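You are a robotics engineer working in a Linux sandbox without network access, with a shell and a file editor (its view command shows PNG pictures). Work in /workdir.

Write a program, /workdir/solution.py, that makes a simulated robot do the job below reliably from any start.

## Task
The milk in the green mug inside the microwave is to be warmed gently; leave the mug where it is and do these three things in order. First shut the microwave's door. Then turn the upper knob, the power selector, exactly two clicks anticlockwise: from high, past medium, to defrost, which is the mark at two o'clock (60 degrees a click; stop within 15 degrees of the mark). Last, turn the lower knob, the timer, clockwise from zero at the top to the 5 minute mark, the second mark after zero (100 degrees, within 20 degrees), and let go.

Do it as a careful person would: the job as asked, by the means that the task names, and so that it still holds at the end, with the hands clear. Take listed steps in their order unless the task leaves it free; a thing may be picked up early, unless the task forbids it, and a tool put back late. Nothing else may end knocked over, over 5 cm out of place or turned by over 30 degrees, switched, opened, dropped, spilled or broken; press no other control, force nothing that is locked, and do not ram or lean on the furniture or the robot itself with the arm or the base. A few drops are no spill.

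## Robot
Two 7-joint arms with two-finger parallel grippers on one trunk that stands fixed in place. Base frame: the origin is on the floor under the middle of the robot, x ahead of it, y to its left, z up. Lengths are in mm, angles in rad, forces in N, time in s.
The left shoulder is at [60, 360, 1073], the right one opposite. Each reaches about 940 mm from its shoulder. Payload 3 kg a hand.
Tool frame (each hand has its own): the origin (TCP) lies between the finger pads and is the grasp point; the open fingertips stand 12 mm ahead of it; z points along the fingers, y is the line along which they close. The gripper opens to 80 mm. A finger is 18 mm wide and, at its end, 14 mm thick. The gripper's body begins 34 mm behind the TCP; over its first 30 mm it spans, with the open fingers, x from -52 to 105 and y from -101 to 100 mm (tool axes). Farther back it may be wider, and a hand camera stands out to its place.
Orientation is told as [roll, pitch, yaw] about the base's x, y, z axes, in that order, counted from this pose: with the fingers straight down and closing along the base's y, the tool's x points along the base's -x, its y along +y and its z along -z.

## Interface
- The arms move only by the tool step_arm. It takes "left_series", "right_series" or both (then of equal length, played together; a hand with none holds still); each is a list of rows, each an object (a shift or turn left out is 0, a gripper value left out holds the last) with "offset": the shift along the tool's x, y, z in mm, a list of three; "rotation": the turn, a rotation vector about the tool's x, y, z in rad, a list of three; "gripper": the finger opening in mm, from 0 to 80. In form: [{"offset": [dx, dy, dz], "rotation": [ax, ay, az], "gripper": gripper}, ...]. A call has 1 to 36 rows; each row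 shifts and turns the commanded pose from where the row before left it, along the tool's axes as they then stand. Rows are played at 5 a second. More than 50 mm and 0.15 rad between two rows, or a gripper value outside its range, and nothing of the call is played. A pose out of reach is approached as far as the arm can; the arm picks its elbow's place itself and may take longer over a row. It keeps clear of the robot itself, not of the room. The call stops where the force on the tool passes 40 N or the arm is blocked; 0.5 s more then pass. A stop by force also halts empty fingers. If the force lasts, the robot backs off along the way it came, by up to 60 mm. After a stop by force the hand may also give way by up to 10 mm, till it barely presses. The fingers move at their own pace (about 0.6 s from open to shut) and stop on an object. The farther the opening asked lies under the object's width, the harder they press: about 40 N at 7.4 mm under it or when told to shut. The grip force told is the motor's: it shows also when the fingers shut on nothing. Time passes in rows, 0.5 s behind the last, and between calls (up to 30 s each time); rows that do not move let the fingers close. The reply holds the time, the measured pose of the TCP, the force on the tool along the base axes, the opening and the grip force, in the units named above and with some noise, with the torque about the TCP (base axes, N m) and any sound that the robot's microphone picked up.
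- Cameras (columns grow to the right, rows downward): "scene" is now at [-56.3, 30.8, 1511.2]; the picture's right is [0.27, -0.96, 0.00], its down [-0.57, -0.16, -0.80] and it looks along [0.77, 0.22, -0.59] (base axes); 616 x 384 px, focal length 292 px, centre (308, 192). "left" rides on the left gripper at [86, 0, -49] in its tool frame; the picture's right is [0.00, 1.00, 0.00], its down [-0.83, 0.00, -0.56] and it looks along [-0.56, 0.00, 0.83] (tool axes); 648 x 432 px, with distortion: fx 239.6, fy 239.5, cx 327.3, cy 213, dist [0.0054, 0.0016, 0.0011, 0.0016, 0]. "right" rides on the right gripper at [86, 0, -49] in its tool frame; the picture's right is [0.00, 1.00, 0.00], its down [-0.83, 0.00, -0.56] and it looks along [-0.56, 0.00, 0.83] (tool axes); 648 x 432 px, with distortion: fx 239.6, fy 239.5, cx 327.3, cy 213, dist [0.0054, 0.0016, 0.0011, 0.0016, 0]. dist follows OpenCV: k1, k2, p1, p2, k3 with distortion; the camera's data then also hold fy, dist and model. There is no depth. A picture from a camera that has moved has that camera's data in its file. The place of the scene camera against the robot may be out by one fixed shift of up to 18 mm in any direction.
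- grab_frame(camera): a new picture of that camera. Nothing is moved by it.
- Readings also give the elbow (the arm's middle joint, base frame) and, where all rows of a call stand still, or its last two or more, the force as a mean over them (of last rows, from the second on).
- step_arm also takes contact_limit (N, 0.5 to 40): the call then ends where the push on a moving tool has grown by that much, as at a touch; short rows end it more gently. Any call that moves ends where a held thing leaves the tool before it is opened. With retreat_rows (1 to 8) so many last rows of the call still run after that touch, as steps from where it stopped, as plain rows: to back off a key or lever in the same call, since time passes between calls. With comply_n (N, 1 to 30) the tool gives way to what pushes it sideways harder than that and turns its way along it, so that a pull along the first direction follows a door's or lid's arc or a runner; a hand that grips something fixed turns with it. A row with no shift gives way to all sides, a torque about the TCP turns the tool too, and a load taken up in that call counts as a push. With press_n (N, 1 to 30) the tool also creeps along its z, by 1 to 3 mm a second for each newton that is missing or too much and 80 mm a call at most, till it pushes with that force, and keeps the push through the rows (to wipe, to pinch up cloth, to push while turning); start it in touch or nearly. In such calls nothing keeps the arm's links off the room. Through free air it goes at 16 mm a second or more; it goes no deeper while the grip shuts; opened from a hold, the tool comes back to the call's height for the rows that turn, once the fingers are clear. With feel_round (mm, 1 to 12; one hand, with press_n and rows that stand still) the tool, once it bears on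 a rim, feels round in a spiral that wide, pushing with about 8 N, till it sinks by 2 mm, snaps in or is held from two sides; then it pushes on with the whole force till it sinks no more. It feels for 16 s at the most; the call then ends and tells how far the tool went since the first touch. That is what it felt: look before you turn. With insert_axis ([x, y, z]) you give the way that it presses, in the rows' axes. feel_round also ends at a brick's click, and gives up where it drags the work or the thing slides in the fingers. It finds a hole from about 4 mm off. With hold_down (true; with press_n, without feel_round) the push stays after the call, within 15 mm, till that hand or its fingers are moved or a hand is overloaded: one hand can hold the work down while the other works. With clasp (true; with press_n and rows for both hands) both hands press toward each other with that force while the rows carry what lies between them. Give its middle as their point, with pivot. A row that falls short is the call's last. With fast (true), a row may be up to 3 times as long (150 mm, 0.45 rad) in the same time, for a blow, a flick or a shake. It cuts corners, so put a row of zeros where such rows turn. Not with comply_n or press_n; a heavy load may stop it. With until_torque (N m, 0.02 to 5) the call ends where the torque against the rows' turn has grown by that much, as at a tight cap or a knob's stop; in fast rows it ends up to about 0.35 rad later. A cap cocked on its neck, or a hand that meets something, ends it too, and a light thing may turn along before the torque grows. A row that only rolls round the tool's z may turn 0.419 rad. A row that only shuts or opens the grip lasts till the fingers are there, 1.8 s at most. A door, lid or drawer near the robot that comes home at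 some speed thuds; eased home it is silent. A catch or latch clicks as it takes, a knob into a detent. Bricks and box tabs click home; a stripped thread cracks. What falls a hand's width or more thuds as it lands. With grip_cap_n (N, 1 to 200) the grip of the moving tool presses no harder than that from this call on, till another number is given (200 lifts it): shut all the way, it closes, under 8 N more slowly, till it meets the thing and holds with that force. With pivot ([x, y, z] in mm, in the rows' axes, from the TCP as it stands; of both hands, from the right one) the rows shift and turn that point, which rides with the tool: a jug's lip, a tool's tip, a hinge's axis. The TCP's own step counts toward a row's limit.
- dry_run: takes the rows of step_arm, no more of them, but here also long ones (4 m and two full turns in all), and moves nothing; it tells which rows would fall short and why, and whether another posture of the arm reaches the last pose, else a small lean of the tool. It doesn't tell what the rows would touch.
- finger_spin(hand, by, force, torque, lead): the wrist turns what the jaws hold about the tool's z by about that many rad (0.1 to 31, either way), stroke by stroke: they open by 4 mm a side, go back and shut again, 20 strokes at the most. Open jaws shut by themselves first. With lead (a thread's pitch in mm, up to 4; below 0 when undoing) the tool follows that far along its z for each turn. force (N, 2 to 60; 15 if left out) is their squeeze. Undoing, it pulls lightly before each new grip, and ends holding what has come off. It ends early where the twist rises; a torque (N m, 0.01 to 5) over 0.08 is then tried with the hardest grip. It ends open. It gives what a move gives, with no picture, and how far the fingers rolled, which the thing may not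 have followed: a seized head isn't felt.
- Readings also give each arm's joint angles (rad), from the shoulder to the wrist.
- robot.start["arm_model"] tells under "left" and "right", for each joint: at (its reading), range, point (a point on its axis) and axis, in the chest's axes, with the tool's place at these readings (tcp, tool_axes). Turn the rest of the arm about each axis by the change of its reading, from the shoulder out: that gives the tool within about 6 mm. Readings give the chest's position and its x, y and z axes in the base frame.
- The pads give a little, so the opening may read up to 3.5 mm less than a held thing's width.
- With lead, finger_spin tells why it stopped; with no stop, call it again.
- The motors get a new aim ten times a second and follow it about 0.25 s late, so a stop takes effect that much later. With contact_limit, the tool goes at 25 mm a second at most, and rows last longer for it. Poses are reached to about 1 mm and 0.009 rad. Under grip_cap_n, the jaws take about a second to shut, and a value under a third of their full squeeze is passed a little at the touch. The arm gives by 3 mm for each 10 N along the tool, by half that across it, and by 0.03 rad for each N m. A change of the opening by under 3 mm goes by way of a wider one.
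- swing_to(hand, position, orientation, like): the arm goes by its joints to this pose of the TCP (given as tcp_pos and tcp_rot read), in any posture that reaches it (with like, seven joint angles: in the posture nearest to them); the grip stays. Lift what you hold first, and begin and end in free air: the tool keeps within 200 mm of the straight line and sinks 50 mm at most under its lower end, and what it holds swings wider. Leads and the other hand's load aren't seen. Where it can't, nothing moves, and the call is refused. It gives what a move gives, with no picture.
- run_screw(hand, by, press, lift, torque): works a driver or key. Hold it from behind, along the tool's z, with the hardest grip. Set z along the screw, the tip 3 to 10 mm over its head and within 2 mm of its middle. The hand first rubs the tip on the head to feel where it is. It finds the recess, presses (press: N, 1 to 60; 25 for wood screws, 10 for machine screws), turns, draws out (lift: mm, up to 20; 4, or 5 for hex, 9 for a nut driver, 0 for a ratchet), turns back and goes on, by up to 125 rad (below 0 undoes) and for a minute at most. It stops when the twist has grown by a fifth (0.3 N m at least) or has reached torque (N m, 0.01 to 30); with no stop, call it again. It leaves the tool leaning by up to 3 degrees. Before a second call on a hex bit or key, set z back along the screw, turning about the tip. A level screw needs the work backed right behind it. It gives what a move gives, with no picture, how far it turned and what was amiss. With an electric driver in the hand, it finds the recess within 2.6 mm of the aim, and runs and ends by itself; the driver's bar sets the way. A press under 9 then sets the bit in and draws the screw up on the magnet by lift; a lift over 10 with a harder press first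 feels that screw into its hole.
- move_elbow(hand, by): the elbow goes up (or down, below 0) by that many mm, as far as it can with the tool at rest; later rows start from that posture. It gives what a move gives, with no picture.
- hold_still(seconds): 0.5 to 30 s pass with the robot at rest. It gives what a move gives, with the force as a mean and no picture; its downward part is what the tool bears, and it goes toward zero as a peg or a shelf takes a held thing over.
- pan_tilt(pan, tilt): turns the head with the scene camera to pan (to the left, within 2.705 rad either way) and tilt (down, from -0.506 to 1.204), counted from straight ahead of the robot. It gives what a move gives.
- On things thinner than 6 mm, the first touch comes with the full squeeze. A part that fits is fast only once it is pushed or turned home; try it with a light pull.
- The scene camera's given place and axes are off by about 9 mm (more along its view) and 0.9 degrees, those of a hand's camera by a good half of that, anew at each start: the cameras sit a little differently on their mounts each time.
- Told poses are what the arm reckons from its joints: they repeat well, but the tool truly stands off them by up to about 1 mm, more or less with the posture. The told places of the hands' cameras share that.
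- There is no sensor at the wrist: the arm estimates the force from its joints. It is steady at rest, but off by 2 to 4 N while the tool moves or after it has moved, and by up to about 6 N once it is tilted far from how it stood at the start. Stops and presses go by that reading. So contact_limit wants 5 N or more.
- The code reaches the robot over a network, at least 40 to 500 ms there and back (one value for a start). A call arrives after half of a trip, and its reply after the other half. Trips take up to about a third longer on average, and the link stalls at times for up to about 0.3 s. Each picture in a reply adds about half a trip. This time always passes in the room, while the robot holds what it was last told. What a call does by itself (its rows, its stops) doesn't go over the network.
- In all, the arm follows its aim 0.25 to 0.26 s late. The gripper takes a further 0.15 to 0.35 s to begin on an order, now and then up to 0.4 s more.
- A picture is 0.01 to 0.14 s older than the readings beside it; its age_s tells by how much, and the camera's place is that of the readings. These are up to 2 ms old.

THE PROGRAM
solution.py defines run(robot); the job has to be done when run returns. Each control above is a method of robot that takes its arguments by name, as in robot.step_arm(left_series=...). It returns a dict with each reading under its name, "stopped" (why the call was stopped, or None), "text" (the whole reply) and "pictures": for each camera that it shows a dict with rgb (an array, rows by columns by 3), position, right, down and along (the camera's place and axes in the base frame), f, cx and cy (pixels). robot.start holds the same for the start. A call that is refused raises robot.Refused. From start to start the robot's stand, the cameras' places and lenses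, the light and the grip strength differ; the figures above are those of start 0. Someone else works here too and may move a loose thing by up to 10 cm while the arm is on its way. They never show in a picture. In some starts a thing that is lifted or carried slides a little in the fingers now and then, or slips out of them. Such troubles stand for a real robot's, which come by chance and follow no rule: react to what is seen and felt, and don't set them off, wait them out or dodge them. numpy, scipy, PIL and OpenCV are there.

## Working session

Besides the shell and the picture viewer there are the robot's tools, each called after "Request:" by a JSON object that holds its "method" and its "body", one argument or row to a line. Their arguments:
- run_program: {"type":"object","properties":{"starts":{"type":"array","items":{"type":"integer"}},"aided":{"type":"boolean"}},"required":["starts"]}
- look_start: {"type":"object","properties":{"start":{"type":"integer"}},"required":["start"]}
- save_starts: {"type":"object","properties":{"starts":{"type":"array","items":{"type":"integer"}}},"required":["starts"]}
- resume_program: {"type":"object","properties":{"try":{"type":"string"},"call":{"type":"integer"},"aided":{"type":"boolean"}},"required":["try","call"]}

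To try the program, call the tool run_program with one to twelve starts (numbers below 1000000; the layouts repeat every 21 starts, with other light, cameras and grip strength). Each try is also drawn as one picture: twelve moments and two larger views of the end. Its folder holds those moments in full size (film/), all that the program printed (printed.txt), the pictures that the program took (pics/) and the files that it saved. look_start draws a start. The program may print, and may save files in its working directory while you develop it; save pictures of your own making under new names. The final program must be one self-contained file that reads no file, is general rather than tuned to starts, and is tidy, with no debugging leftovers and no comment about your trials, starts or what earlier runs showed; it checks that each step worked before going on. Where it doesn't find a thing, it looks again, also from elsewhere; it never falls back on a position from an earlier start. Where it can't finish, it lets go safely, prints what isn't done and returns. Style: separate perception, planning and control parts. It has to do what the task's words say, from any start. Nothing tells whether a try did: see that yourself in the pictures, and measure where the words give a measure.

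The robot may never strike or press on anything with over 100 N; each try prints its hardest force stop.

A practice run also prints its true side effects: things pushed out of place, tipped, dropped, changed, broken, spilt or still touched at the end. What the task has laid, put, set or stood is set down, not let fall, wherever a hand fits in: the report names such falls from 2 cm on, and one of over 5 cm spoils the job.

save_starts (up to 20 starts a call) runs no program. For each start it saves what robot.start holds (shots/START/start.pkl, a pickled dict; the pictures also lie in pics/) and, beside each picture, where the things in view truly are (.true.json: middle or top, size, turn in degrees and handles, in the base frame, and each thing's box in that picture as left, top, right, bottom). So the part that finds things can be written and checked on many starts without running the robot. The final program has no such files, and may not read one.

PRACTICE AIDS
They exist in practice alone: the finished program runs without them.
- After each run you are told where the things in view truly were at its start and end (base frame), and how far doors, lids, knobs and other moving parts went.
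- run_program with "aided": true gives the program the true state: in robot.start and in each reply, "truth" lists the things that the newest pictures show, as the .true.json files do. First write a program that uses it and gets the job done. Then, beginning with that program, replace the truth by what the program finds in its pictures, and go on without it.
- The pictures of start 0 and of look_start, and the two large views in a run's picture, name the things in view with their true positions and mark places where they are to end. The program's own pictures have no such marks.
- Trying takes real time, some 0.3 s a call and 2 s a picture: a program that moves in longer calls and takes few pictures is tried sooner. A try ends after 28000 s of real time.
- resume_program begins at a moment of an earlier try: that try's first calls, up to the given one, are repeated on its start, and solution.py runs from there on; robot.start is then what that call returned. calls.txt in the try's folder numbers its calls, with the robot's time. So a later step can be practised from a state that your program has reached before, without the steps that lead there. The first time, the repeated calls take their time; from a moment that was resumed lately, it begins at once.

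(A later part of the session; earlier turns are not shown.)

View /tmp/m_scene_0.png

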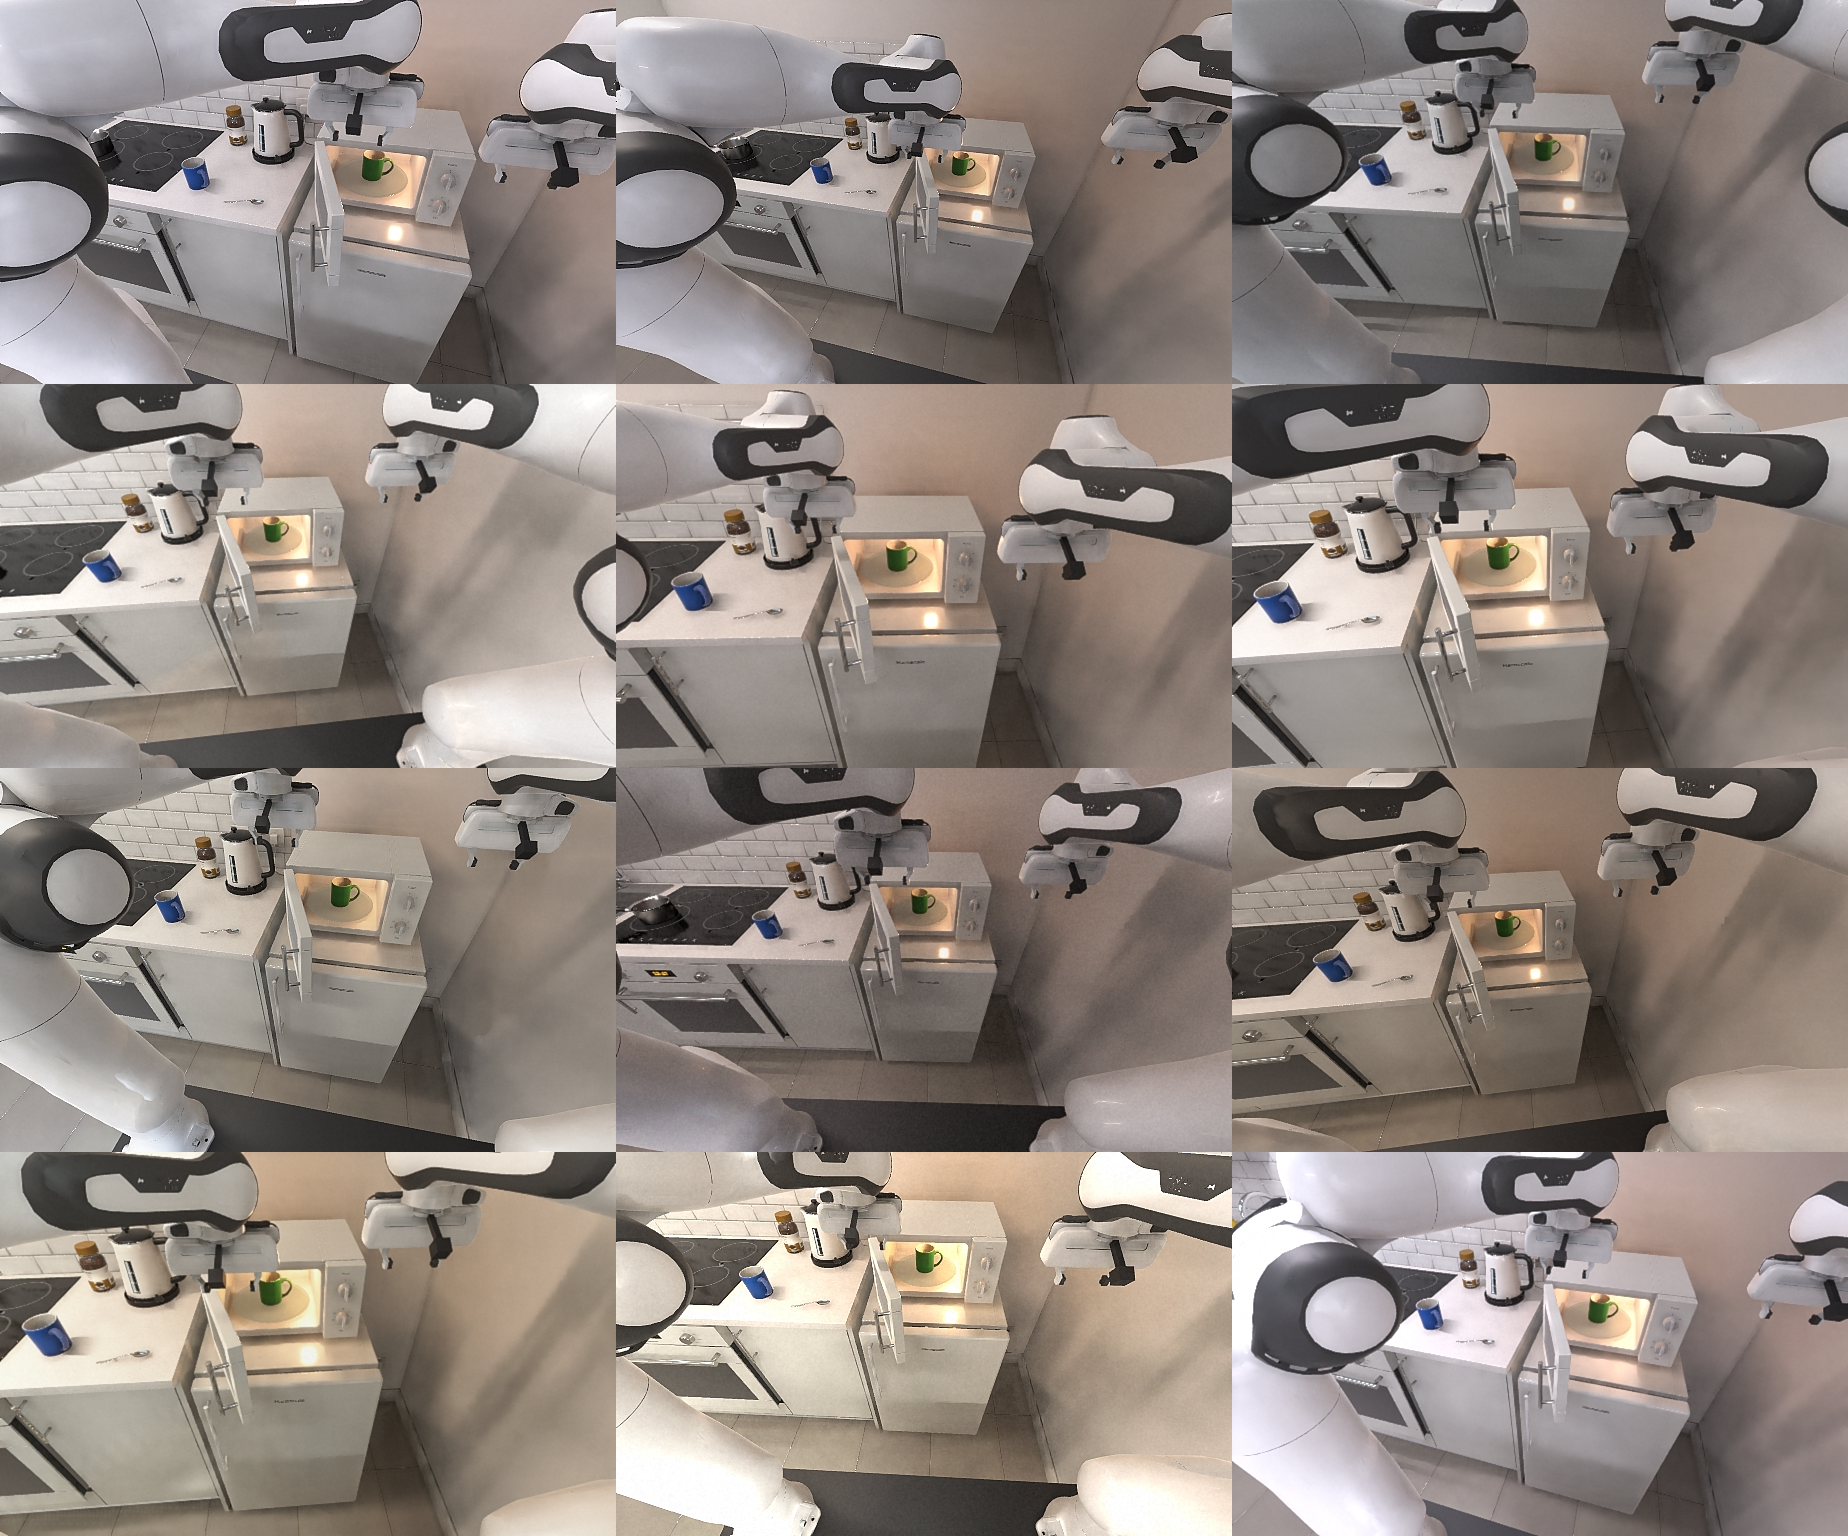

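View /tmp/m_right_0.png

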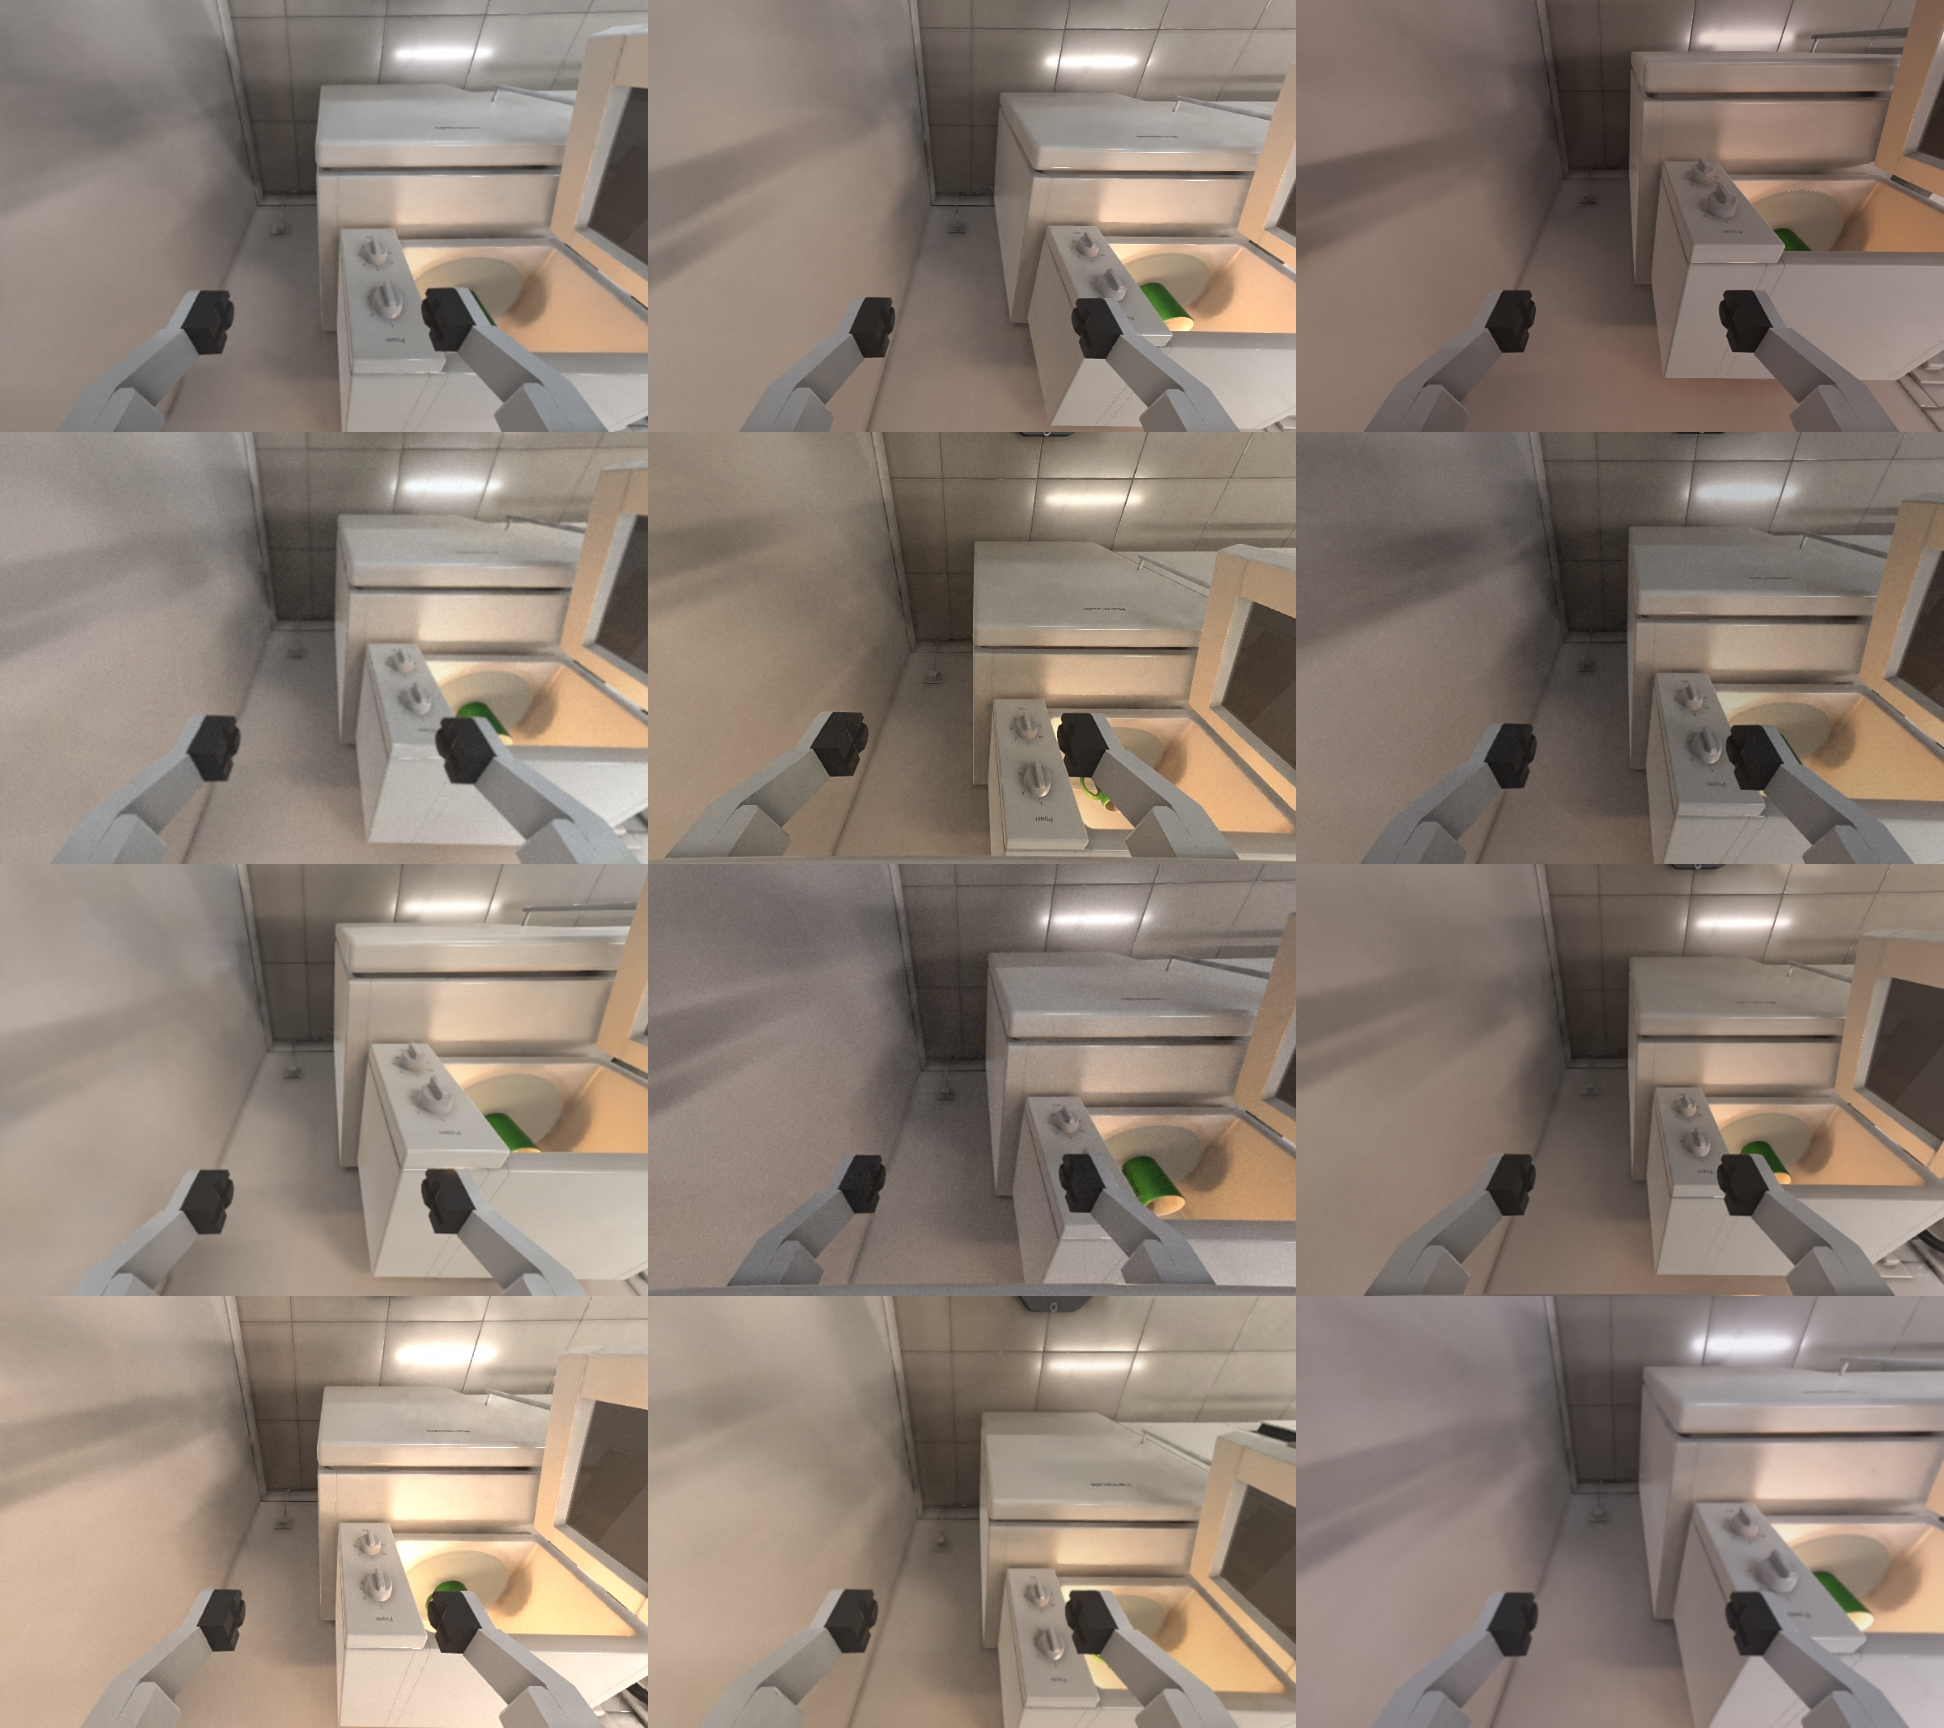

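```bash
cd /workdir; python3 -c "
import pickle, json, numpy as np
for s in [14,24]:
    th={}
    for c in ['scene','left','right']:
        for t in json.load(open(f'shots/{s}/pics/000_{c}.true.json'))['things']:
            th[t['name']]=t
    for t in th.values(): print(t)
for s in range(21):
    d=pickle.load(open(f'shots/{s}/start.pkl','rb'))
    print(s,[(c,p['rgb'].shape[:2],p['f'],p['cx'],p['cy']) for c,p in d['pictures'].items()], d['pictures']['scene']['position'], d['pictures']['right'].get('dist'))
"
```

```text
{'name': 'microwave door', 'centre': [565.0, 156.0, 991.0], 'handles': [[411.0, 155.0, 991.0]], 'moves': 'turns', 'axis': [0.0, 0.0, -1.0], 'pivot': [722.0, 228.0, 985.0], 'now': 70.0, 'shut_open': [0.0, 100.0], 'box': [583, 13, 661, 261]}
{'name': 'microwave power dial', 'centre': [708.0, -174.0, 1044.0], 'handles': [[708.0, -174.0, 1044.0]], 'moves': 'turns', 'axis': [1.0, 0.0, 0.0], 'pivot': [722.0, -174.0, 1044.0], 'now': 180.0, 'shut_open': [0.0, 180.0], 'box': [425, 244, 456, 278]}
{'name': 'microwave timer dial', 'centre': [708.0, -174.0, 947.0], 'handles': [[708.0, -174.0, 947.0]], 'moves': 'turns', 'axis': [1.0, 0.0, 0.0], 'pivot': [722.0, -174.0, 947.0], 'now': 0.0, 'shut_open': [0.0, 300.0], 'box': [409, 210, 433, 236]}
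{'name': 'mug', 'centre': [902.0, 29.0, 949.0], 'size': [116.0, 78.0, 95.0], 'yaw': -90.0, 'tilt': 0, 'foot_top_z': [902.0, 997.0], 'handles': [[901.0, -24.0, 957.0]], 'box': [477, 267, 535, 311]}
{'name': 'teaspoon', 'centre': [620.0, 450.0, 917.0], 'size': [140.0, 29.0, 14.0], 'yaw': -80.0, 'tilt': 0, 'foot_top_z': [910.0, 924.0], 'handles': [[617.0, 469.0, 917.0]]}
{'name': 'kettle switch', 'centre': [864.0, 412.0, 948.0], 'handles': [[859.0, 410.0, 952.0]], 'moves': 'turns', 'axis': [0.5, -0.87, 0.0], 'pivot': [897.0, 432.0, 948.0], 'now': 0.0, 'shut_open': [0.0, 14.0]}
{'name': 'microwave turntable', 'centre': [902.0, 47.0, 898.0], 'moves': 'turns', 'axis': [0.0, 0.0, 1.0], 'pivot': [902.0, 47.0, 890.0], 'now': 0.0, 'shut_open': [0.0, 90.0], 'box': [460, 235, 554, 294]}
{'name': 'kettle lid', 'centre': [961.0, 464.0, 1125.0], 'handles': [[960.0, 481.0, 1148.0]], 'moves': 'turns', 'axis': [1.0, 0.0, 0.0], 'pivot': [960.0, 406.0, 1125.0], 'now': -0.0, 'shut_open': [0.0, 82.0]}
{'name': 'kettle', 'centre': [960.0, 436.0, 1024.0], 'size': [219.0, 156.0, 196.0], 'yaw': -90.0, 'tilt': 0, 'foot_top_z': [926.0, 1122.0], 'handles': [[960.0, 343.0, 1039.0]]}
{'name': 'microwave door', 'centre': [565.0, 156.0, 991.0], 'handles': [[411.0, 155.0, 991.0]], 'moves': 'turns', 'axis': [0.0, 0.0, -1.0], 'pivot': [722.0, 228.0, 985.0], 'now': 70.0, 'shut_open': [0.0, 100.0], 'box': [558, 14, 661, 300]}
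{'name': 'microwave power dial', 'centre': [708.0, -174.0, 1044.0], 'handles': [[708.0, -174.0, 1044.0]], 'moves': 'turns', 'axis': [1.0, 0.0, 0.0], 'pivot': [722.0, -174.0, 1044.0], 'now': 180.0, 'shut_open': [0.0, 180.0], 'box': [382, 264, 412, 301]}
{'name': 'microwave timer dial', 'centre': [708.0, -174.0, 947.0], 'handles': [[708.0, -174.0, 947.0]], 'moves': 'turns', 'axis': [1.0, 0.0, 0.0], 'pivot': [722.0, -174.0, 947.0], 'now': 0.0, 'shut_open': [0.0, 300.0], 'box': [372, 224, 396, 252]}
{'name': 'teaspoon', 'centre': [620.0, 450.0, 917.0], 'size': [140.0, 29.0, 14.0], 'yaw': -80.0, 'tilt': 0, 'foot_top_z': [910.0, 924.0], 'handles': [[617.0, 469.0, 917.0]]}
{'name': 'kettle switch', 'centre': [864.0, 412.0, 948.0], 'handles': [[859.0, 410.0, 952.0]], 'moves': 'turns', 'axis': [0.5, -0.87, 0.0], 'pivot': [897.0, 432.0, 948.0], 'now': 0.0, 'shut_open': [0.0, 14.0], 'box': [652, 296, 660, 304]}
{'name': 'mug', 'centre': [902.0, 29.0, 949.0], 'size': [116.0, 78.0, 95.0], 'yaw': -90.0, 'tilt': 0, 'foot_top_z': [902.0, 997.0], 'handles': [[901.0, -24.0, 957.0]], 'box': [448, 281, 507, 330]}
{'name': 'kettle lid', 'centre': [961.0, 464.0, 1125.0], 'handles': [[960.0, 481.0, 1148.0]], 'moves': 'turns', 'axis': [1.0, 0.0, 0.0], 'pivot': [960.0, 406.0, 1125.0], 'now': -0.0, 'shut_open': [0.0, 82.0]}
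{'name': 'microwave turntable', 'centre': [902.0, 47.0, 898.0], 'moves': 'turns', 'axis': [0.0, 0.0, 1.0], 'pivot': [902.0, 47.0, 890.0], 'now': 0.0, 'shut_open': [0.0, 90.0], 'box': [424, 248, 530, 312]}
{'name': 'kettle', 'centre': [960.0, 436.0, 1024.0], 'size': [219.0, 156.0, 196.0], 'yaw': -90.0, 'tilt': 0, 'foot_top_z': [926.0, 1122.0], 'handles': [[960.0, 343.0, 1039.0]]}
0 [('scene', (384, 616), 291.5, 308.0, 192.0), ('right', (432, 648), 239.6, 327.3, 213.0), ('left', (432, 648), 239.6, 327.3, 213.0)] [ -56.3   30.8 1511.2] [0.0054 0.0016 0.0011 0.0016 0.    ]
1 [('scene', (384, 616), 229.5, 308.0, 192.0), ('right', (432, 648), 239.6, 327.3, 213.0), ('left', (432, 648), 239.6, 327.3, 213.0)] [ -55.5   22.8 1509.1] [0.0054 0.0016 0.0011 0.0016 0.    ]
2 [('scene', (384, 616), 255.1, 308.0, 192.0), ('right', (432, 648), 239.6, 327.3, 213.0), ('left', (432, 648), 239.6, 327.3, 213.0)] [ -56.4    7.8 1503.1] [0.0054 0.0016 0.0011 0.0016 0.    ]
3 [('scene', (384, 616), 238.0, 308.0, 192.0), ('right', (432, 648), 239.6, 327.3, 213.0), ('left', (432, 648), 239.6, 327.3, 213.0)] [ -58.6  -11.4 1499.9] [0.0054 0.0016 0.0011 0.0016 0.    ]
4 [('scene', (384, 616), 310.7, 308.0, 192.0), ('right', (432, 648), 239.6, 327.3, 213.0), ('left', (432, 648), 239.6, 327.3, 213.0)] [ -49.6   -3.8 1517.2] [0.0054 0.0016 0.0011 0.0016 0.    ]
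5 [('scene', (384, 616), 310.5, 308.0, 192.0), ('right', (432, 648), 239.6, 327.3, 213.0), ('left', (432, 648), 239.6, 327.3, 213.0)] [ -52.4  -10.8 1511.5] [0.0054 0.0016 0.0011 0.0016 0.    ]
6 [('scene', (384, 616), 267.6, 308.0, 192.0), ('right', (432, 648), 239.6, 327.3, 213.0), ('left', (432, 648), 239.6, 327.3, 213.0)] [ -62.    17.6 1496. ] [0.0054 0.0016 0.0011 0.0016 0.    ]
7 [('scene', (384, 616), 239.2, 308.0, 192.0), ('right', (432, 648), 239.6, 327.3, 213.0), ('left', (432, 648), 239.6, 327.3, 213.0)] [-5.8700e+01  1.2000e+00  1.4989e+03] [0.0054 0.0016 0.0011 0.0016 0.    ]
8 [('scene', (384, 616), 237.8, 308.0, 192.0), ('right', (432, 648), 239.6, 327.3, 213.0), ('left', (432, 648), 239.6, 327.3, 213.0)] [ -55.4  -13.  1506.1] [0.0054 0.0016 0.0011 0.0016 0.    ]
9 [('scene', (384, 616), 314.9, 308.0, 192.0), ('right', (432, 648), 239.6, 327.3, 213.0), ('left', (432, 648), 239.6, 327.3, 213.0)] [ -56.5   -8.3 1503. ] [0.0054 0.0016 0.0011 0.0016 0.    ]
10 [('scene', (384, 616), 260.6, 308.0, 192.0), ('right', (432, 648), 239.6, 327.3, 213.0), ('left', (432, 648), 239.6, 327.3, 213.0)] [ -63.4    4.9 1491.8] [0.0054 0.0016 0.0011 0.0016 0.    ]
11 [('scene', (384, 616), 269.2, 308.0, 192.0), ('right', (432, 648), 239.6, 327.3, 213.0), ('left', (432, 648), 239.6, 327.3, 213.0)] [ -58.6   28.7 1505.8] [0.0054 0.0016 0.0011 0.0016 0.    ]
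12 [('scene', (384, 616), 281.2, 308.0, 192.0), ('right', (432, 648), 239.6, 327.3, 213.0), ('left', (432, 648), 239.6, 327.3, 213.0)] [ -56.4   -3.1 1502.8] [0.0054 0.0016 0.0011 0.0016 0.    ]
13 [('scene', (384, 616), 258.4, 308.0, 192.0), ('right', (432, 648), 239.6, 327.3, 213.0), ('left', (432, 648), 239.6, 327.3, 213.0)] [ -50.7   20.6 1518.8] [0.0054 0.0016 0.0011 0.0016 0.    ]
14 [('scene', (384, 616), 311.5, 308.0, 192.0), ('right', (432, 648), 239.6, 327.3, 213.0), ('left', (432, 648), 239.6, 327.3, 213.0)] [-5.6300e+01 -6.0000e-01  1.5029e+03] [0.0054 0.0016 0.0011 0.0016 0.    ]
15 [('scene', (384, 616), 309.3, 308.0, 192.0), ('right', (432, 648), 239.6, 327.3, 213.0), ('left', (432, 648), 239.6, 327.3, 213.0)] [ -56.2   -6.6 1503.3] [0.0054 0.0016 0.0011 0.0016 0.    ]
16 [('scene', (384, 616), 312.4, 308.0, 192.0), ('right', (432, 648), 239.6, 327.3, 213.0), ('left', (432, 648), 239.6, 327.3, 213.0)] [ -52.8   28.  1517.4] [0.0054 0.0016 0.0011 0.0016 0.    ]
17 [('scene', (384, 616), 316.6, 308.0, 192.0), ('right', (432, 648), 239.6, 327.3, 213.0), ('left', (432, 648), 239.6, 327.3, 213.0)] [ -61.9   24.4 1498.3] [0.0054 0.0016 0.0011 0.0016 0.    ]
18 [('scene', (384, 616), 276.3, 308.0, 192.0), ('right', (432, 648), 239.6, 327.3, 213.0), ('left', (432, 648), 239.6, 327.3, 213.0)] [ -62.    -8.1 1494.2] [0.0054 0.0016 0.0011 0.0016 0.    ]
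19 [('scene', (384, 616), 298.8, 308.0, 192.0), ('right', (432, 648), 239.6, 327.3, 213.0), ('left', (432, 648), 239.6, 327.3, 213.0)] [ -54.7   21.9 1510.4] [0.0054 0.0016 0.0011 0.0016 0.    ]
20 [('scene', (384, 616), 316.6, 308.0, 192.0), ('right', (432, 648), 239.6, 327.3, 213.0), ('left', (432, 648), 239.6, 327.3, 213.0)] [ -58.6   -4.3 1499.1] [0.0054 0.0016 0.0011 0.0016 0.    ]
```

```bash
mkdir -p /workdir/dev; cd /workdir; python3 -c "
from PIL import Image
a=Image.open('shots/4/pics/000_right.png').crop((310,190,470,432)).resize((640,968),Image.BICUBIC).rotate(180)
b=Image.open('shots/5/pics/000_scene.png').crop((170,90,400,332)).resize((920,968),Image.BICUBIC)
M=Image.new('RGB',(1560,968));M.paste(a,(0,0));M.paste(b,(640,0));M.save('/tmp/z.png')
"
```

```text
(no output)
```

View /tmp/z.png

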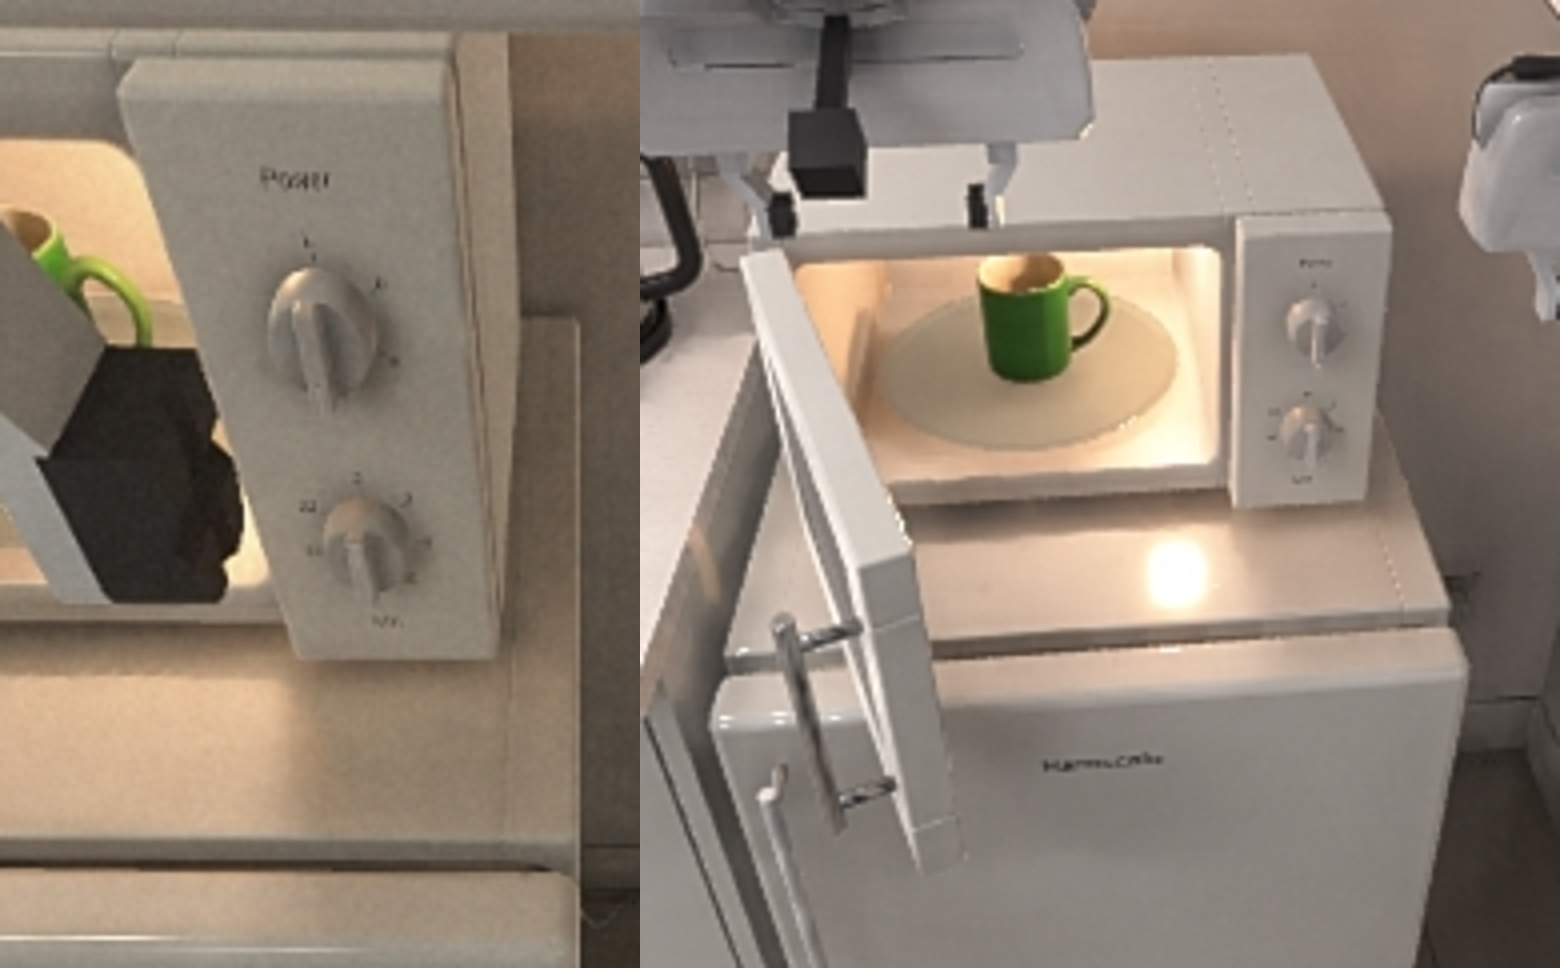

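```bash
cd /workdir/dev; cat > kin.py <<'E'
import pickle, numpy as np
from scipy.spatial.transform import Rotation as Rot
from scipy.optimize import least_squares
d=pickle.load(open('/workdir/shots/0/start.pkl','rb'))
AM=d['arm_model']; CH=np.array([0,0,1073.])
def fk(side,q,pts=False):
    m=AM[side]; R=np.eye(3); t=np.zeros(3); P=[]
    for i in range(7):
        a=np.array(m['axis'][i]);p=np.array(m['point'][i])
        P.append(R@p+t+CH)
        Ri=Rot.from_rotvec(a/np.linalg.norm(a)*(q[i]-m['at'][i])).as_matrix()
        t=R@(p-Ri@p)+t; R=R@Ri
    pos=R@np.array(m['tcp'])+t+CH; A=R@np.array(m['tool_axes']).T
    return (pos,A,np.array(P)) if pts else (pos,A)
def ik(side,pos,A,q0,w=0.02):
    rg=np.array(AM[side]['range'])
    def f(q):
        p,B=fk(side,q)
        return np.r_[(p-pos)/100,Rot.from_matrix(B@A.T).as_rotvec()*2,w*(q-q0)]
    r=least_squares(f,np.clip(q0,rg[:,0]+1e-3,rg[:,1]-1e-3),bounds=(rg[:,0],rg[:,1]))
    return r.x,np.linalg.norm(r.fun[:6])
def frame(z,x):
    z=np.array(z,float);z/=np.linalg.norm(z);x=np.array(x,float);x-=z*(x@z);x/=np.linalg.norm(x)
    return np.c_[x,np.cross(z,x),z]
if __name__=='__main__':
    np.set_printoptions(precision=2,suppress=True,linewidth=200)
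    rng=np.random.default_rng(0)
    for side in ['right','left']:
      rg=np.array(AM[side]['range'])
      for pos in [(702,-174,947),(550,-174,1000)]:
        A=frame([1,0,0],[0,0,1]); sols=[]
        for k in range(40):
            q,e=ik(side,np.array(pos),A,rng.uniform(rg[:,0],rg[:,1]),0.002)
            if e<0.01:
                mar=np.minimum(q-rg[:,0],rg[:,1]-q).min()
                sols.append((mar,q))
        sols.sort(key=lambda s:-s[0])
        print(side,pos)
        for mar,q in sols[:12]:
            print(' ',round(mar,2),q,fk(side,q,True)[2][[3,4]].round().tolist())
E
python3 kin.py
```

```text
right (702, -174, 947)
  0.32 [ 1.54  1.08 -1.21  2.09 -2.54  0.65  0.57] [[148.0, -70.0, 1195.0], [495.0, -126.0, 1021.0]]
  0.32 [-1.63 -1.04  1.96  2.1  -2.54  0.67  0.52] [[152.0, -77.0, 1207.0], [495.0, -130.0, 1023.0]]
  0.32 [ 1.56  1.16 -1.24  2.08 -2.54  0.61  0.64] [[141.0, -61.0, 1175.0], [495.0, -121.0, 1017.0]]
  0.27 [ 1.23  0.66 -0.87  2.15 -2.59  0.89  0.17] [[198.0, -159.0, 1291.0], [495.0, -159.0, 1034.0]]
  0.24 [ 1.09  0.57 -0.72  2.17 -2.62  0.94  0.07] [[212.0, -189.0, 1306.0], [495.0, -168.0, 1035.0]]
  0.24 [-2.07 -0.56  2.44  2.17 -2.62  0.95  0.06] [[213.0, -192.0, 1307.0], [495.0, -168.0, 1035.0]]
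  0.17 [ 0.61  0.44 -0.24  2.19 -2.69  1.05 -0.12] [[241.0, -258.0, 1325.0], [495.0, -185.0, 1034.0]]
  0.1 [ 0.11  0.44  0.26  2.21 -2.76  1.13 -0.28] [[263.0, -316.0, 1325.0], [495.0, -199.0, 1032.0]]
  0.06 [-0.14  0.48  0.51  2.22 -2.8   1.17 -0.37] [[273.0, -349.0, 1320.0], [495.0, -206.0, 1029.0]]
  0.05 [-2.45 -0.45  2.81  2.19 -2.68  1.04 -0.1 ] [[237.0, -247.0, 1323.0], [495.0, -182.0, 1035.0]]
  0.03 [-0.25  0.51  0.62  2.22 -2.83  1.19 -0.42] [[279.0, -367.0, 1315.0], [495.0, -210.0, 1027.0]]
  0.01 [ 2.09 -1.72 -1.79  2.23  2.85  1.2  -1.48] [[284.0, -589.0, 1007.0], [495.0, -262.0, 955.0]]
right (550, -174, 1000)
  0.38 [-1.02 -0.97  1.63  2.56 -2.49  0.61  0.51] [[-9.0, -93.0, 1247.0], [343.0, -131.0, 1077.0]]
  0.33 [ 2.16  0.13 -1.61  2.67 -2.53  1.1  -0.16] [[108.0, -283.0, 1387.0], [343.0, -188.0, 1087.0]]
  0.31 [ 2.26  0.06 -1.73  2.67 -2.55  1.14 -0.21] [[120.0, -304.0, 1389.0], [343.0, -192.0, 1086.0]]
  0.3 [-0.65 -0.02  1.18  2.68 -2.56  1.15 -0.23] [[125.0, -314.0, 1390.0], [343.0, -194.0, 1086.0]]
  0.3 [-0.48 -0.02  1.01  2.68 -2.56  1.16 -0.24] [[126.0, -316.0, 1390.0], [343.0, -195.0, 1086.0]]
  0.3 [ 0.65 -0.01 -0.12  2.68 -2.56  1.17 -0.25] [[129.0, -321.0, 1390.0], [343.0, -196.0, 1085.0]]
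  0.3 [ 0.85 -0.01 -0.32  2.68 -2.57  1.17 -0.25] [[129.0, -321.0, 1390.0], [343.0, -196.0, 1085.0]]
  0.3 [ 1.03 -0.01 -0.51  2.68 -2.57  1.17 -0.25] [[129.0, -322.0, 1390.0], [343.0, -196.0, 1085.0]]
  0.3 [ 1.27 -0.01 -0.75  2.68 -2.57  1.17 -0.26] [[130.0, -323.0, 1390.0], [343.0, -196.0, 1085.0]]
  0.29 [ 1.5  -0.02 -0.98  2.68 -2.57  1.18 -0.26] [[131.0, -325.0, 1390.0], [343.0, -197.0, 1085.0]]
  0.29 [-1.44  0.03  1.96  2.68 -2.57  1.18 -0.27] [[133.0, -328.0, 1390.0], [343.0, -197.0, 1085.0]]
  0.28 [ 1.85 -0.05 -1.33  2.69 -2.58  1.19 -0.28] [[136.0, -334.0, 1390.0], [343.0, -199.0, 1085.0]]
left (702, -174, 947)
  0.78 [ 1.07  0.95 -0.35  1.35 -1.91  0.88 -0.64] [[230.0, 109.0, 1194.0], [495.0, -121.0, 1017.0]]
  0.76 [ 0.84  0.91 -0.02  1.37 -2.1   1.03 -0.71] [[261.0, 137.0, 1201.0], [495.0, -117.0, 1014.0]]
  0.65 [ 1.31  1.08 -0.75  1.34 -1.64  0.68 -0.6 ] [[193.0, 77.0, 1169.0], [495.0, -124.0, 1020.0]]
  0.63 [ 1.33  1.09 -0.78  1.34 -1.62  0.66 -0.6 ] [[190.0, 75.0, 1166.0], [495.0, -124.0, 1020.0]]
  0.59 [ 1.38  1.14 -0.87  1.33 -1.54  0.61 -0.6 ] [[182.0, 69.0, 1157.0], [495.0, -124.0, 1020.0]]
  0.57 [ 1.39  1.16 -0.9   1.34 -1.51  0.59 -0.6 ] [[179.0, 66.0, 1153.0], [495.0, -124.0, 1020.0]]
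  0.53 [-1.79 -1.11  2.33  1.33 -1.59  0.64 -0.6 ] [[187.0, 73.0, 1162.0], [495.0, -124.0, 1020.0]]
  0.52 [-1.71 -1.21  2.15  1.34 -1.42  0.53 -0.61] [[171.0, 60.0, 1142.0], [495.0, -124.0, 1019.0]]
  0.45 [ 1.48  1.27 -1.08  1.34 -1.32  0.47 -0.62] [[163.0, 55.0, 1129.0], [495.0, -123.0, 1018.0]]
  0.15 [-2.72 -1.   -2.56  1.41 -2.44  1.26 -0.88] [[318.0, 194.0, 1184.0], [495.0, -106.0, 1003.0]]
  0.12 [ 0.18  1.21  0.97  1.44 -2.74  1.4  -1.06] [[355.0, 238.0, 1140.0], [495.0, -97.0, 990.0]]
  0.05 [-1.53 -1.68  1.65  1.44 -0.41  0.18 -1.06] [[131.0, 44.0, 1032.0], [495.0, -97.0, 990.0]]
left (550, -174, 1000)
  1.07 [ 1.56  0.66 -0.62  1.83 -1.76  0.97 -0.59] [[112.0, 114.0, 1282.0], [343.0, -125.0, 1073.0]]
  0.95 [ 1.23  0.57 -0.23  1.84 -1.91  1.14 -0.64] [[157.0, 141.0, 1295.0], [343.0, -122.0, 1071.0]]
  0.86 [ 0.99  0.56  0.06  1.85 -2.    1.24 -0.67] [[186.0, 159.0, 1297.0], [343.0, -119.0, 1069.0]]
  0.82 [ 0.87  0.57  0.2   1.85 -2.05  1.29 -0.69] [[202.0, 168.0, 1296.0], [343.0, -118.0, 1067.0]]
  0.8 [ 0.83  0.57  0.24  1.85 -2.06  1.31 -0.7 ] [[206.0, 171.0, 1296.0], [343.0, -117.0, 1067.0]]
  0.8 [ 1.88  0.93 -1.08  1.82 -1.49  0.66 -0.58] [[44.0, 75.0, 1231.0], [343.0, -126.0, 1074.0]]
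  0.78 [ 0.79  0.58  0.29  1.86 -2.08  1.33 -0.71] [[212.0, 175.0, 1295.0], [343.0, -117.0, 1067.0]]
  0.66 [-1.18 -1.07  1.92  1.83 -1.34  0.53 -0.6 ] [[21.0, 62.0, 1200.0], [343.0, -124.0, 1072.0]]
  0.59 [ 0.39  0.71  0.76  1.88 -2.28  1.52 -0.82] [[270.0, 211.0, 1274.0], [343.0, -110.0, 1060.0]]
  0.58 [-1.4  -0.77  2.28  1.82 -1.64  0.83 -0.58] [[79.0, 95.0, 1263.0], [343.0, -126.0, 1074.0]]
  0.42 [ 0.2   0.86  1.    1.9  -2.44  1.65 -0.92] [[310.0, 238.0, 1244.0], [343.0, -104.0, 1053.0]]
  0.22 [ 0.07  1.07  1.19  1.92 -2.64  1.77 -1.07] [[346.0, 264.0, 1197.0], [343.0, -97.0, 1042.0]]
```

```bash
cd /workdir/dev; cat > util.py <<'E'
import pickle, json, numpy as np, cv2
np.set_printoptions(precision=2,suppress=True,linewidth=200)
def load(s): return pickle.load(open(f'/workdir/shots/{s}/start.pkl','rb'))
def truth(s):
    th={}
    for c in ['scene','left','right']:
        for t in json.load(open(f'/workdir/shots/{s}/pics/000_{c}.true.json'))['things']: th[t['name']]=t
    return th
def ray(p,u,v):
    K=np.array([[p['f'],0,p['cx']],[0,p.get('fy',p['f']),p['cy']],[0,0,1.]])
    x,y=cv2.undistortPoints(np.array([[[u,v]]],float),K,np.array(p.get('dist',np.zeros(5)),float)).ravel()
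    return np.array(p['right'])*x+np.array(p['down'])*y+np.array(p['along'])
def onplane(p,u,v,ax,val):
    r=ray(p,u,v);o=np.array(p['position']);return o+r*(val-o[ax])/r[ax]
E
python3 -c "
from util import *
p=load(5)['pictures']['scene']
z=lambda a,b:((a-640)/4+170,b/4+90)
for n,a in dict(TR=(1390,232),TL=(1243,236),BL=(1237,505),BR=(1364,497),K1=(1313,320),K2=(1305,428)).items(): print(n,onplane(p,*z(*a),0,722))
for n,a in dict(fr=(1465,665),fl=(715,710),gap=(1448,615)).items(): print(n,onplane(p,*z(*a),2,850))
p=load(4)['pictures']['right']
z=lambda a,b:(470-a/4,432-b/4)
for n,a in dict(TR=(445,95),TL=(120,95),BL=(297,657),BR=(485,657),K1=(320,320),K2=(365,540)).items(): print(n,onplane(p,*z(*a),0,772))
for n,a in dict(fr=(580,950),gap=(578,850),back=(578,320)).items(): print(n,onplane(p,*z(*a),2,850))
"
```

```text
TR [ 722.   -228.25 1084.63]
TL [ 722.   -121.96 1086.94]
BL [ 722.   -123.11  835.32]
BR [ 722.   -230.12  835.24]
K1 [ 722.   -176.53 1013.28]
K2 [ 722.   -176.02  911.76]
fr [ 520.22 -258.34  850.  ]
fl [529.76 256.42 850.  ]
gap [ 568.54 -259.07  850.  ]
TR [ 772.   -234.7  1114.97]
TL [ 772.   -126.28 1114.4 ]
BL [ 772.   -125.67  865.19]
BR [ 772.   -229.15  865.35]
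K1 [ 772.   -177.12 1043.03]
K2 [ 772.   -176.58  940.85]
fr [ 595.04 -280.57  850.  ]
gap [ 651.93 -279.91  850.  ]
back [1172.36 -282.8   850.  ]
```

```bash
cd /workdir/dev; python3 -c "
from util import *
p=load(0)['pictures']['right']
print(onplane(p,262,203,2,0),onplane(p,228,20,2,0))
p=load(0)['pictures']['left']
print('counter',onplane(p,452,147,2,910), 'door top', onplane(p,338,66,2,1117),onplane(p,376,68,2,1117),onplane(p,412,330,2,1117),onplane(p,431,328,2,1117))
"
cat > /workdir/dev/lib.py <<'E'
import pickle
import numpy as np
from scipy.spatial.transform import Rotation as Rot
np.set_printoptions(precision=2,suppress=True,linewidth=200)
R0=np.diag([-1.,1,-1])
def frame(z,x):
    z=np.array(z,float);z/=np.linalg.norm(z);x=np.array(x,float);x-=z*(x@z);x/=np.linalg.norm(x)
    return np.c_[x,np.cross(z,x),z]
def rv(v): return Rot.from_rotvec(np.array(v,float)).as_matrix()
def rpy(A): return Rot.from_matrix(A@R0.T).as_euler('xyz').tolist()
class Bot:
    def __init__(s,robot):
        s.r=robot; s.last=robot.start; s.shots=[]
    def pose(s,h):
        return np.array(s.last[h+'_tcp_pos'],float), Rot.from_euler('xyz',s.last[h+'_tcp_rot']).as_matrix()@R0
    def rows(s,h,way,grip=None,step=40,turn=0.13):
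        p,A=s.pose(h); rows=[]
        for q,B in way:
            w=Rot.from_matrix(A.T@B).as_rotvec()
            n=max(1,int(np.ceil(max(np.linalg.norm(q-p)/step,np.linalg.norm(w)/turn))))
            d=(q-p)/n
            for i in range(n):
                r={'offset':(A.T@d).tolist(),'rotation':(w/n).tolist()}
                if grip is not None: r['gripper']=grip
                rows.append(r); p=p+d; A=A@rv(w/n)
        return rows
    def play(s,h,rows,**k):
        for i in range(0,len(rows),36):
            s.last=s.r.step_arm(**{h+'_series':rows[i:i+36]},**k); s.show(h)
            if s.last['stopped']: break
        return s.last
    def go(s,h,way,grip=None,step=40,turn=0.13,**k):
        return s.play(h,s.rows(h,way,grip,step,turn),**k)
    def show(s,h):
        L=s.last
        extra=[l for l in L['text'].split('\n') if not l.startswith(('left_','right_','chest','head','time'))]
        print(L['time'],h,L[h+'_tcp_pos'],L[h+'_tcp_rot'],'F',L[h+'_contact_force'],'M',L[h+'_moment'],'o',L[h+'_opening'],L[h+'_grip_force'],'q',L[h+'_joint angles'],L['stopped'],extra,list(L.get('pictures',{})))
    def snap(s,cam,tag=''):
        r=s.r.grab_frame(camera=cam)
        p=dict(r['pictures'][cam]); p['cam']=cam; p['tag']=tag; p['truth']=r.get('truth')
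        if cam!='scene': p['pose']=s.pose(cam)
        s.shots.append(p); return r
    def dump(s):
        pickle.dump(s.shots,open('shots.pkl','wb'))
E
cat > /workdir/dev/e1.py <<'E'
def run(robot):
    b=Bot(robot)
    th={t['name']:t for t in robot.start['truth']}
    P=np.array(th['microwave power dial']['pivot']);T=np.array(th['microwave timer dial']['pivot'])
    H=frame([1,0,0],[0,0,1])
    p,A=b.pose('right')
    p1=np.array([P[0]-230,-280,1200.])
    mid=A@rv(np.array([-1,0,1])/2**.5*np.pi/2)
    for sg in (1,-1):
        mid=rv(sg*np.array([1,0,-1])/2**.5*np.pi/2)@A
        rows=b.rows('right',[((p+p1)/2,mid),(p1,H)])
        print(sg,mid[:,2],robot.dry_run(right_series=rows))
    b.last=robot.swing_to(hand='right',position=p1.tolist(),orientation=rpy(H),like=[1.2,0.5,-0.8,2.4,-2.55,0.9,0.1]); b.show('right')
    r=b.snap('right'); print(r.keys(), r['text'])
    b.snap('scene')
    for tgt in [P+[-200,-20,0],P+[-120,0,0],P+[-70,0,0],P+[-70,0,-50],T+[-70,0,0],T+[-50,0,0]]:
        b.go('right',[(tgt,H)]); b.snap('right')
    b.snap('scene');b.snap('left')
    up=frame([1,0,0.3],[0,0,1])
    b.go('right',[(P+[-60,0,-30],H)]); b.snap('right')
    b.go('right',[(P+[-60,-60,-30],frame([1,0.6,0],[0,0,1]))]); b.snap('right')
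    b.go('right',[(P+[-60,0,0],H)]); b.snap('right')
    b.go('right',[(P+[-60,0,0],H@rv([0,0,1.57]))]); b.snap('right')
    b.go('right',[(P+[-60,0,0],H)]); 
    b.dump()
E
cat lib.py e1.py > ../solution.py
```

```text
[1197.68 -657.84    0.  ] [ 321.13 -662.77    0.  ]
counter [530.21 292.23 910.  ] door top [ 401.92   85.97 1117.  ] [ 403.13  112.82 1117.  ] [ 736.58  204.59 1117.  ] [ 730.96  231.29 1117.  ]
```

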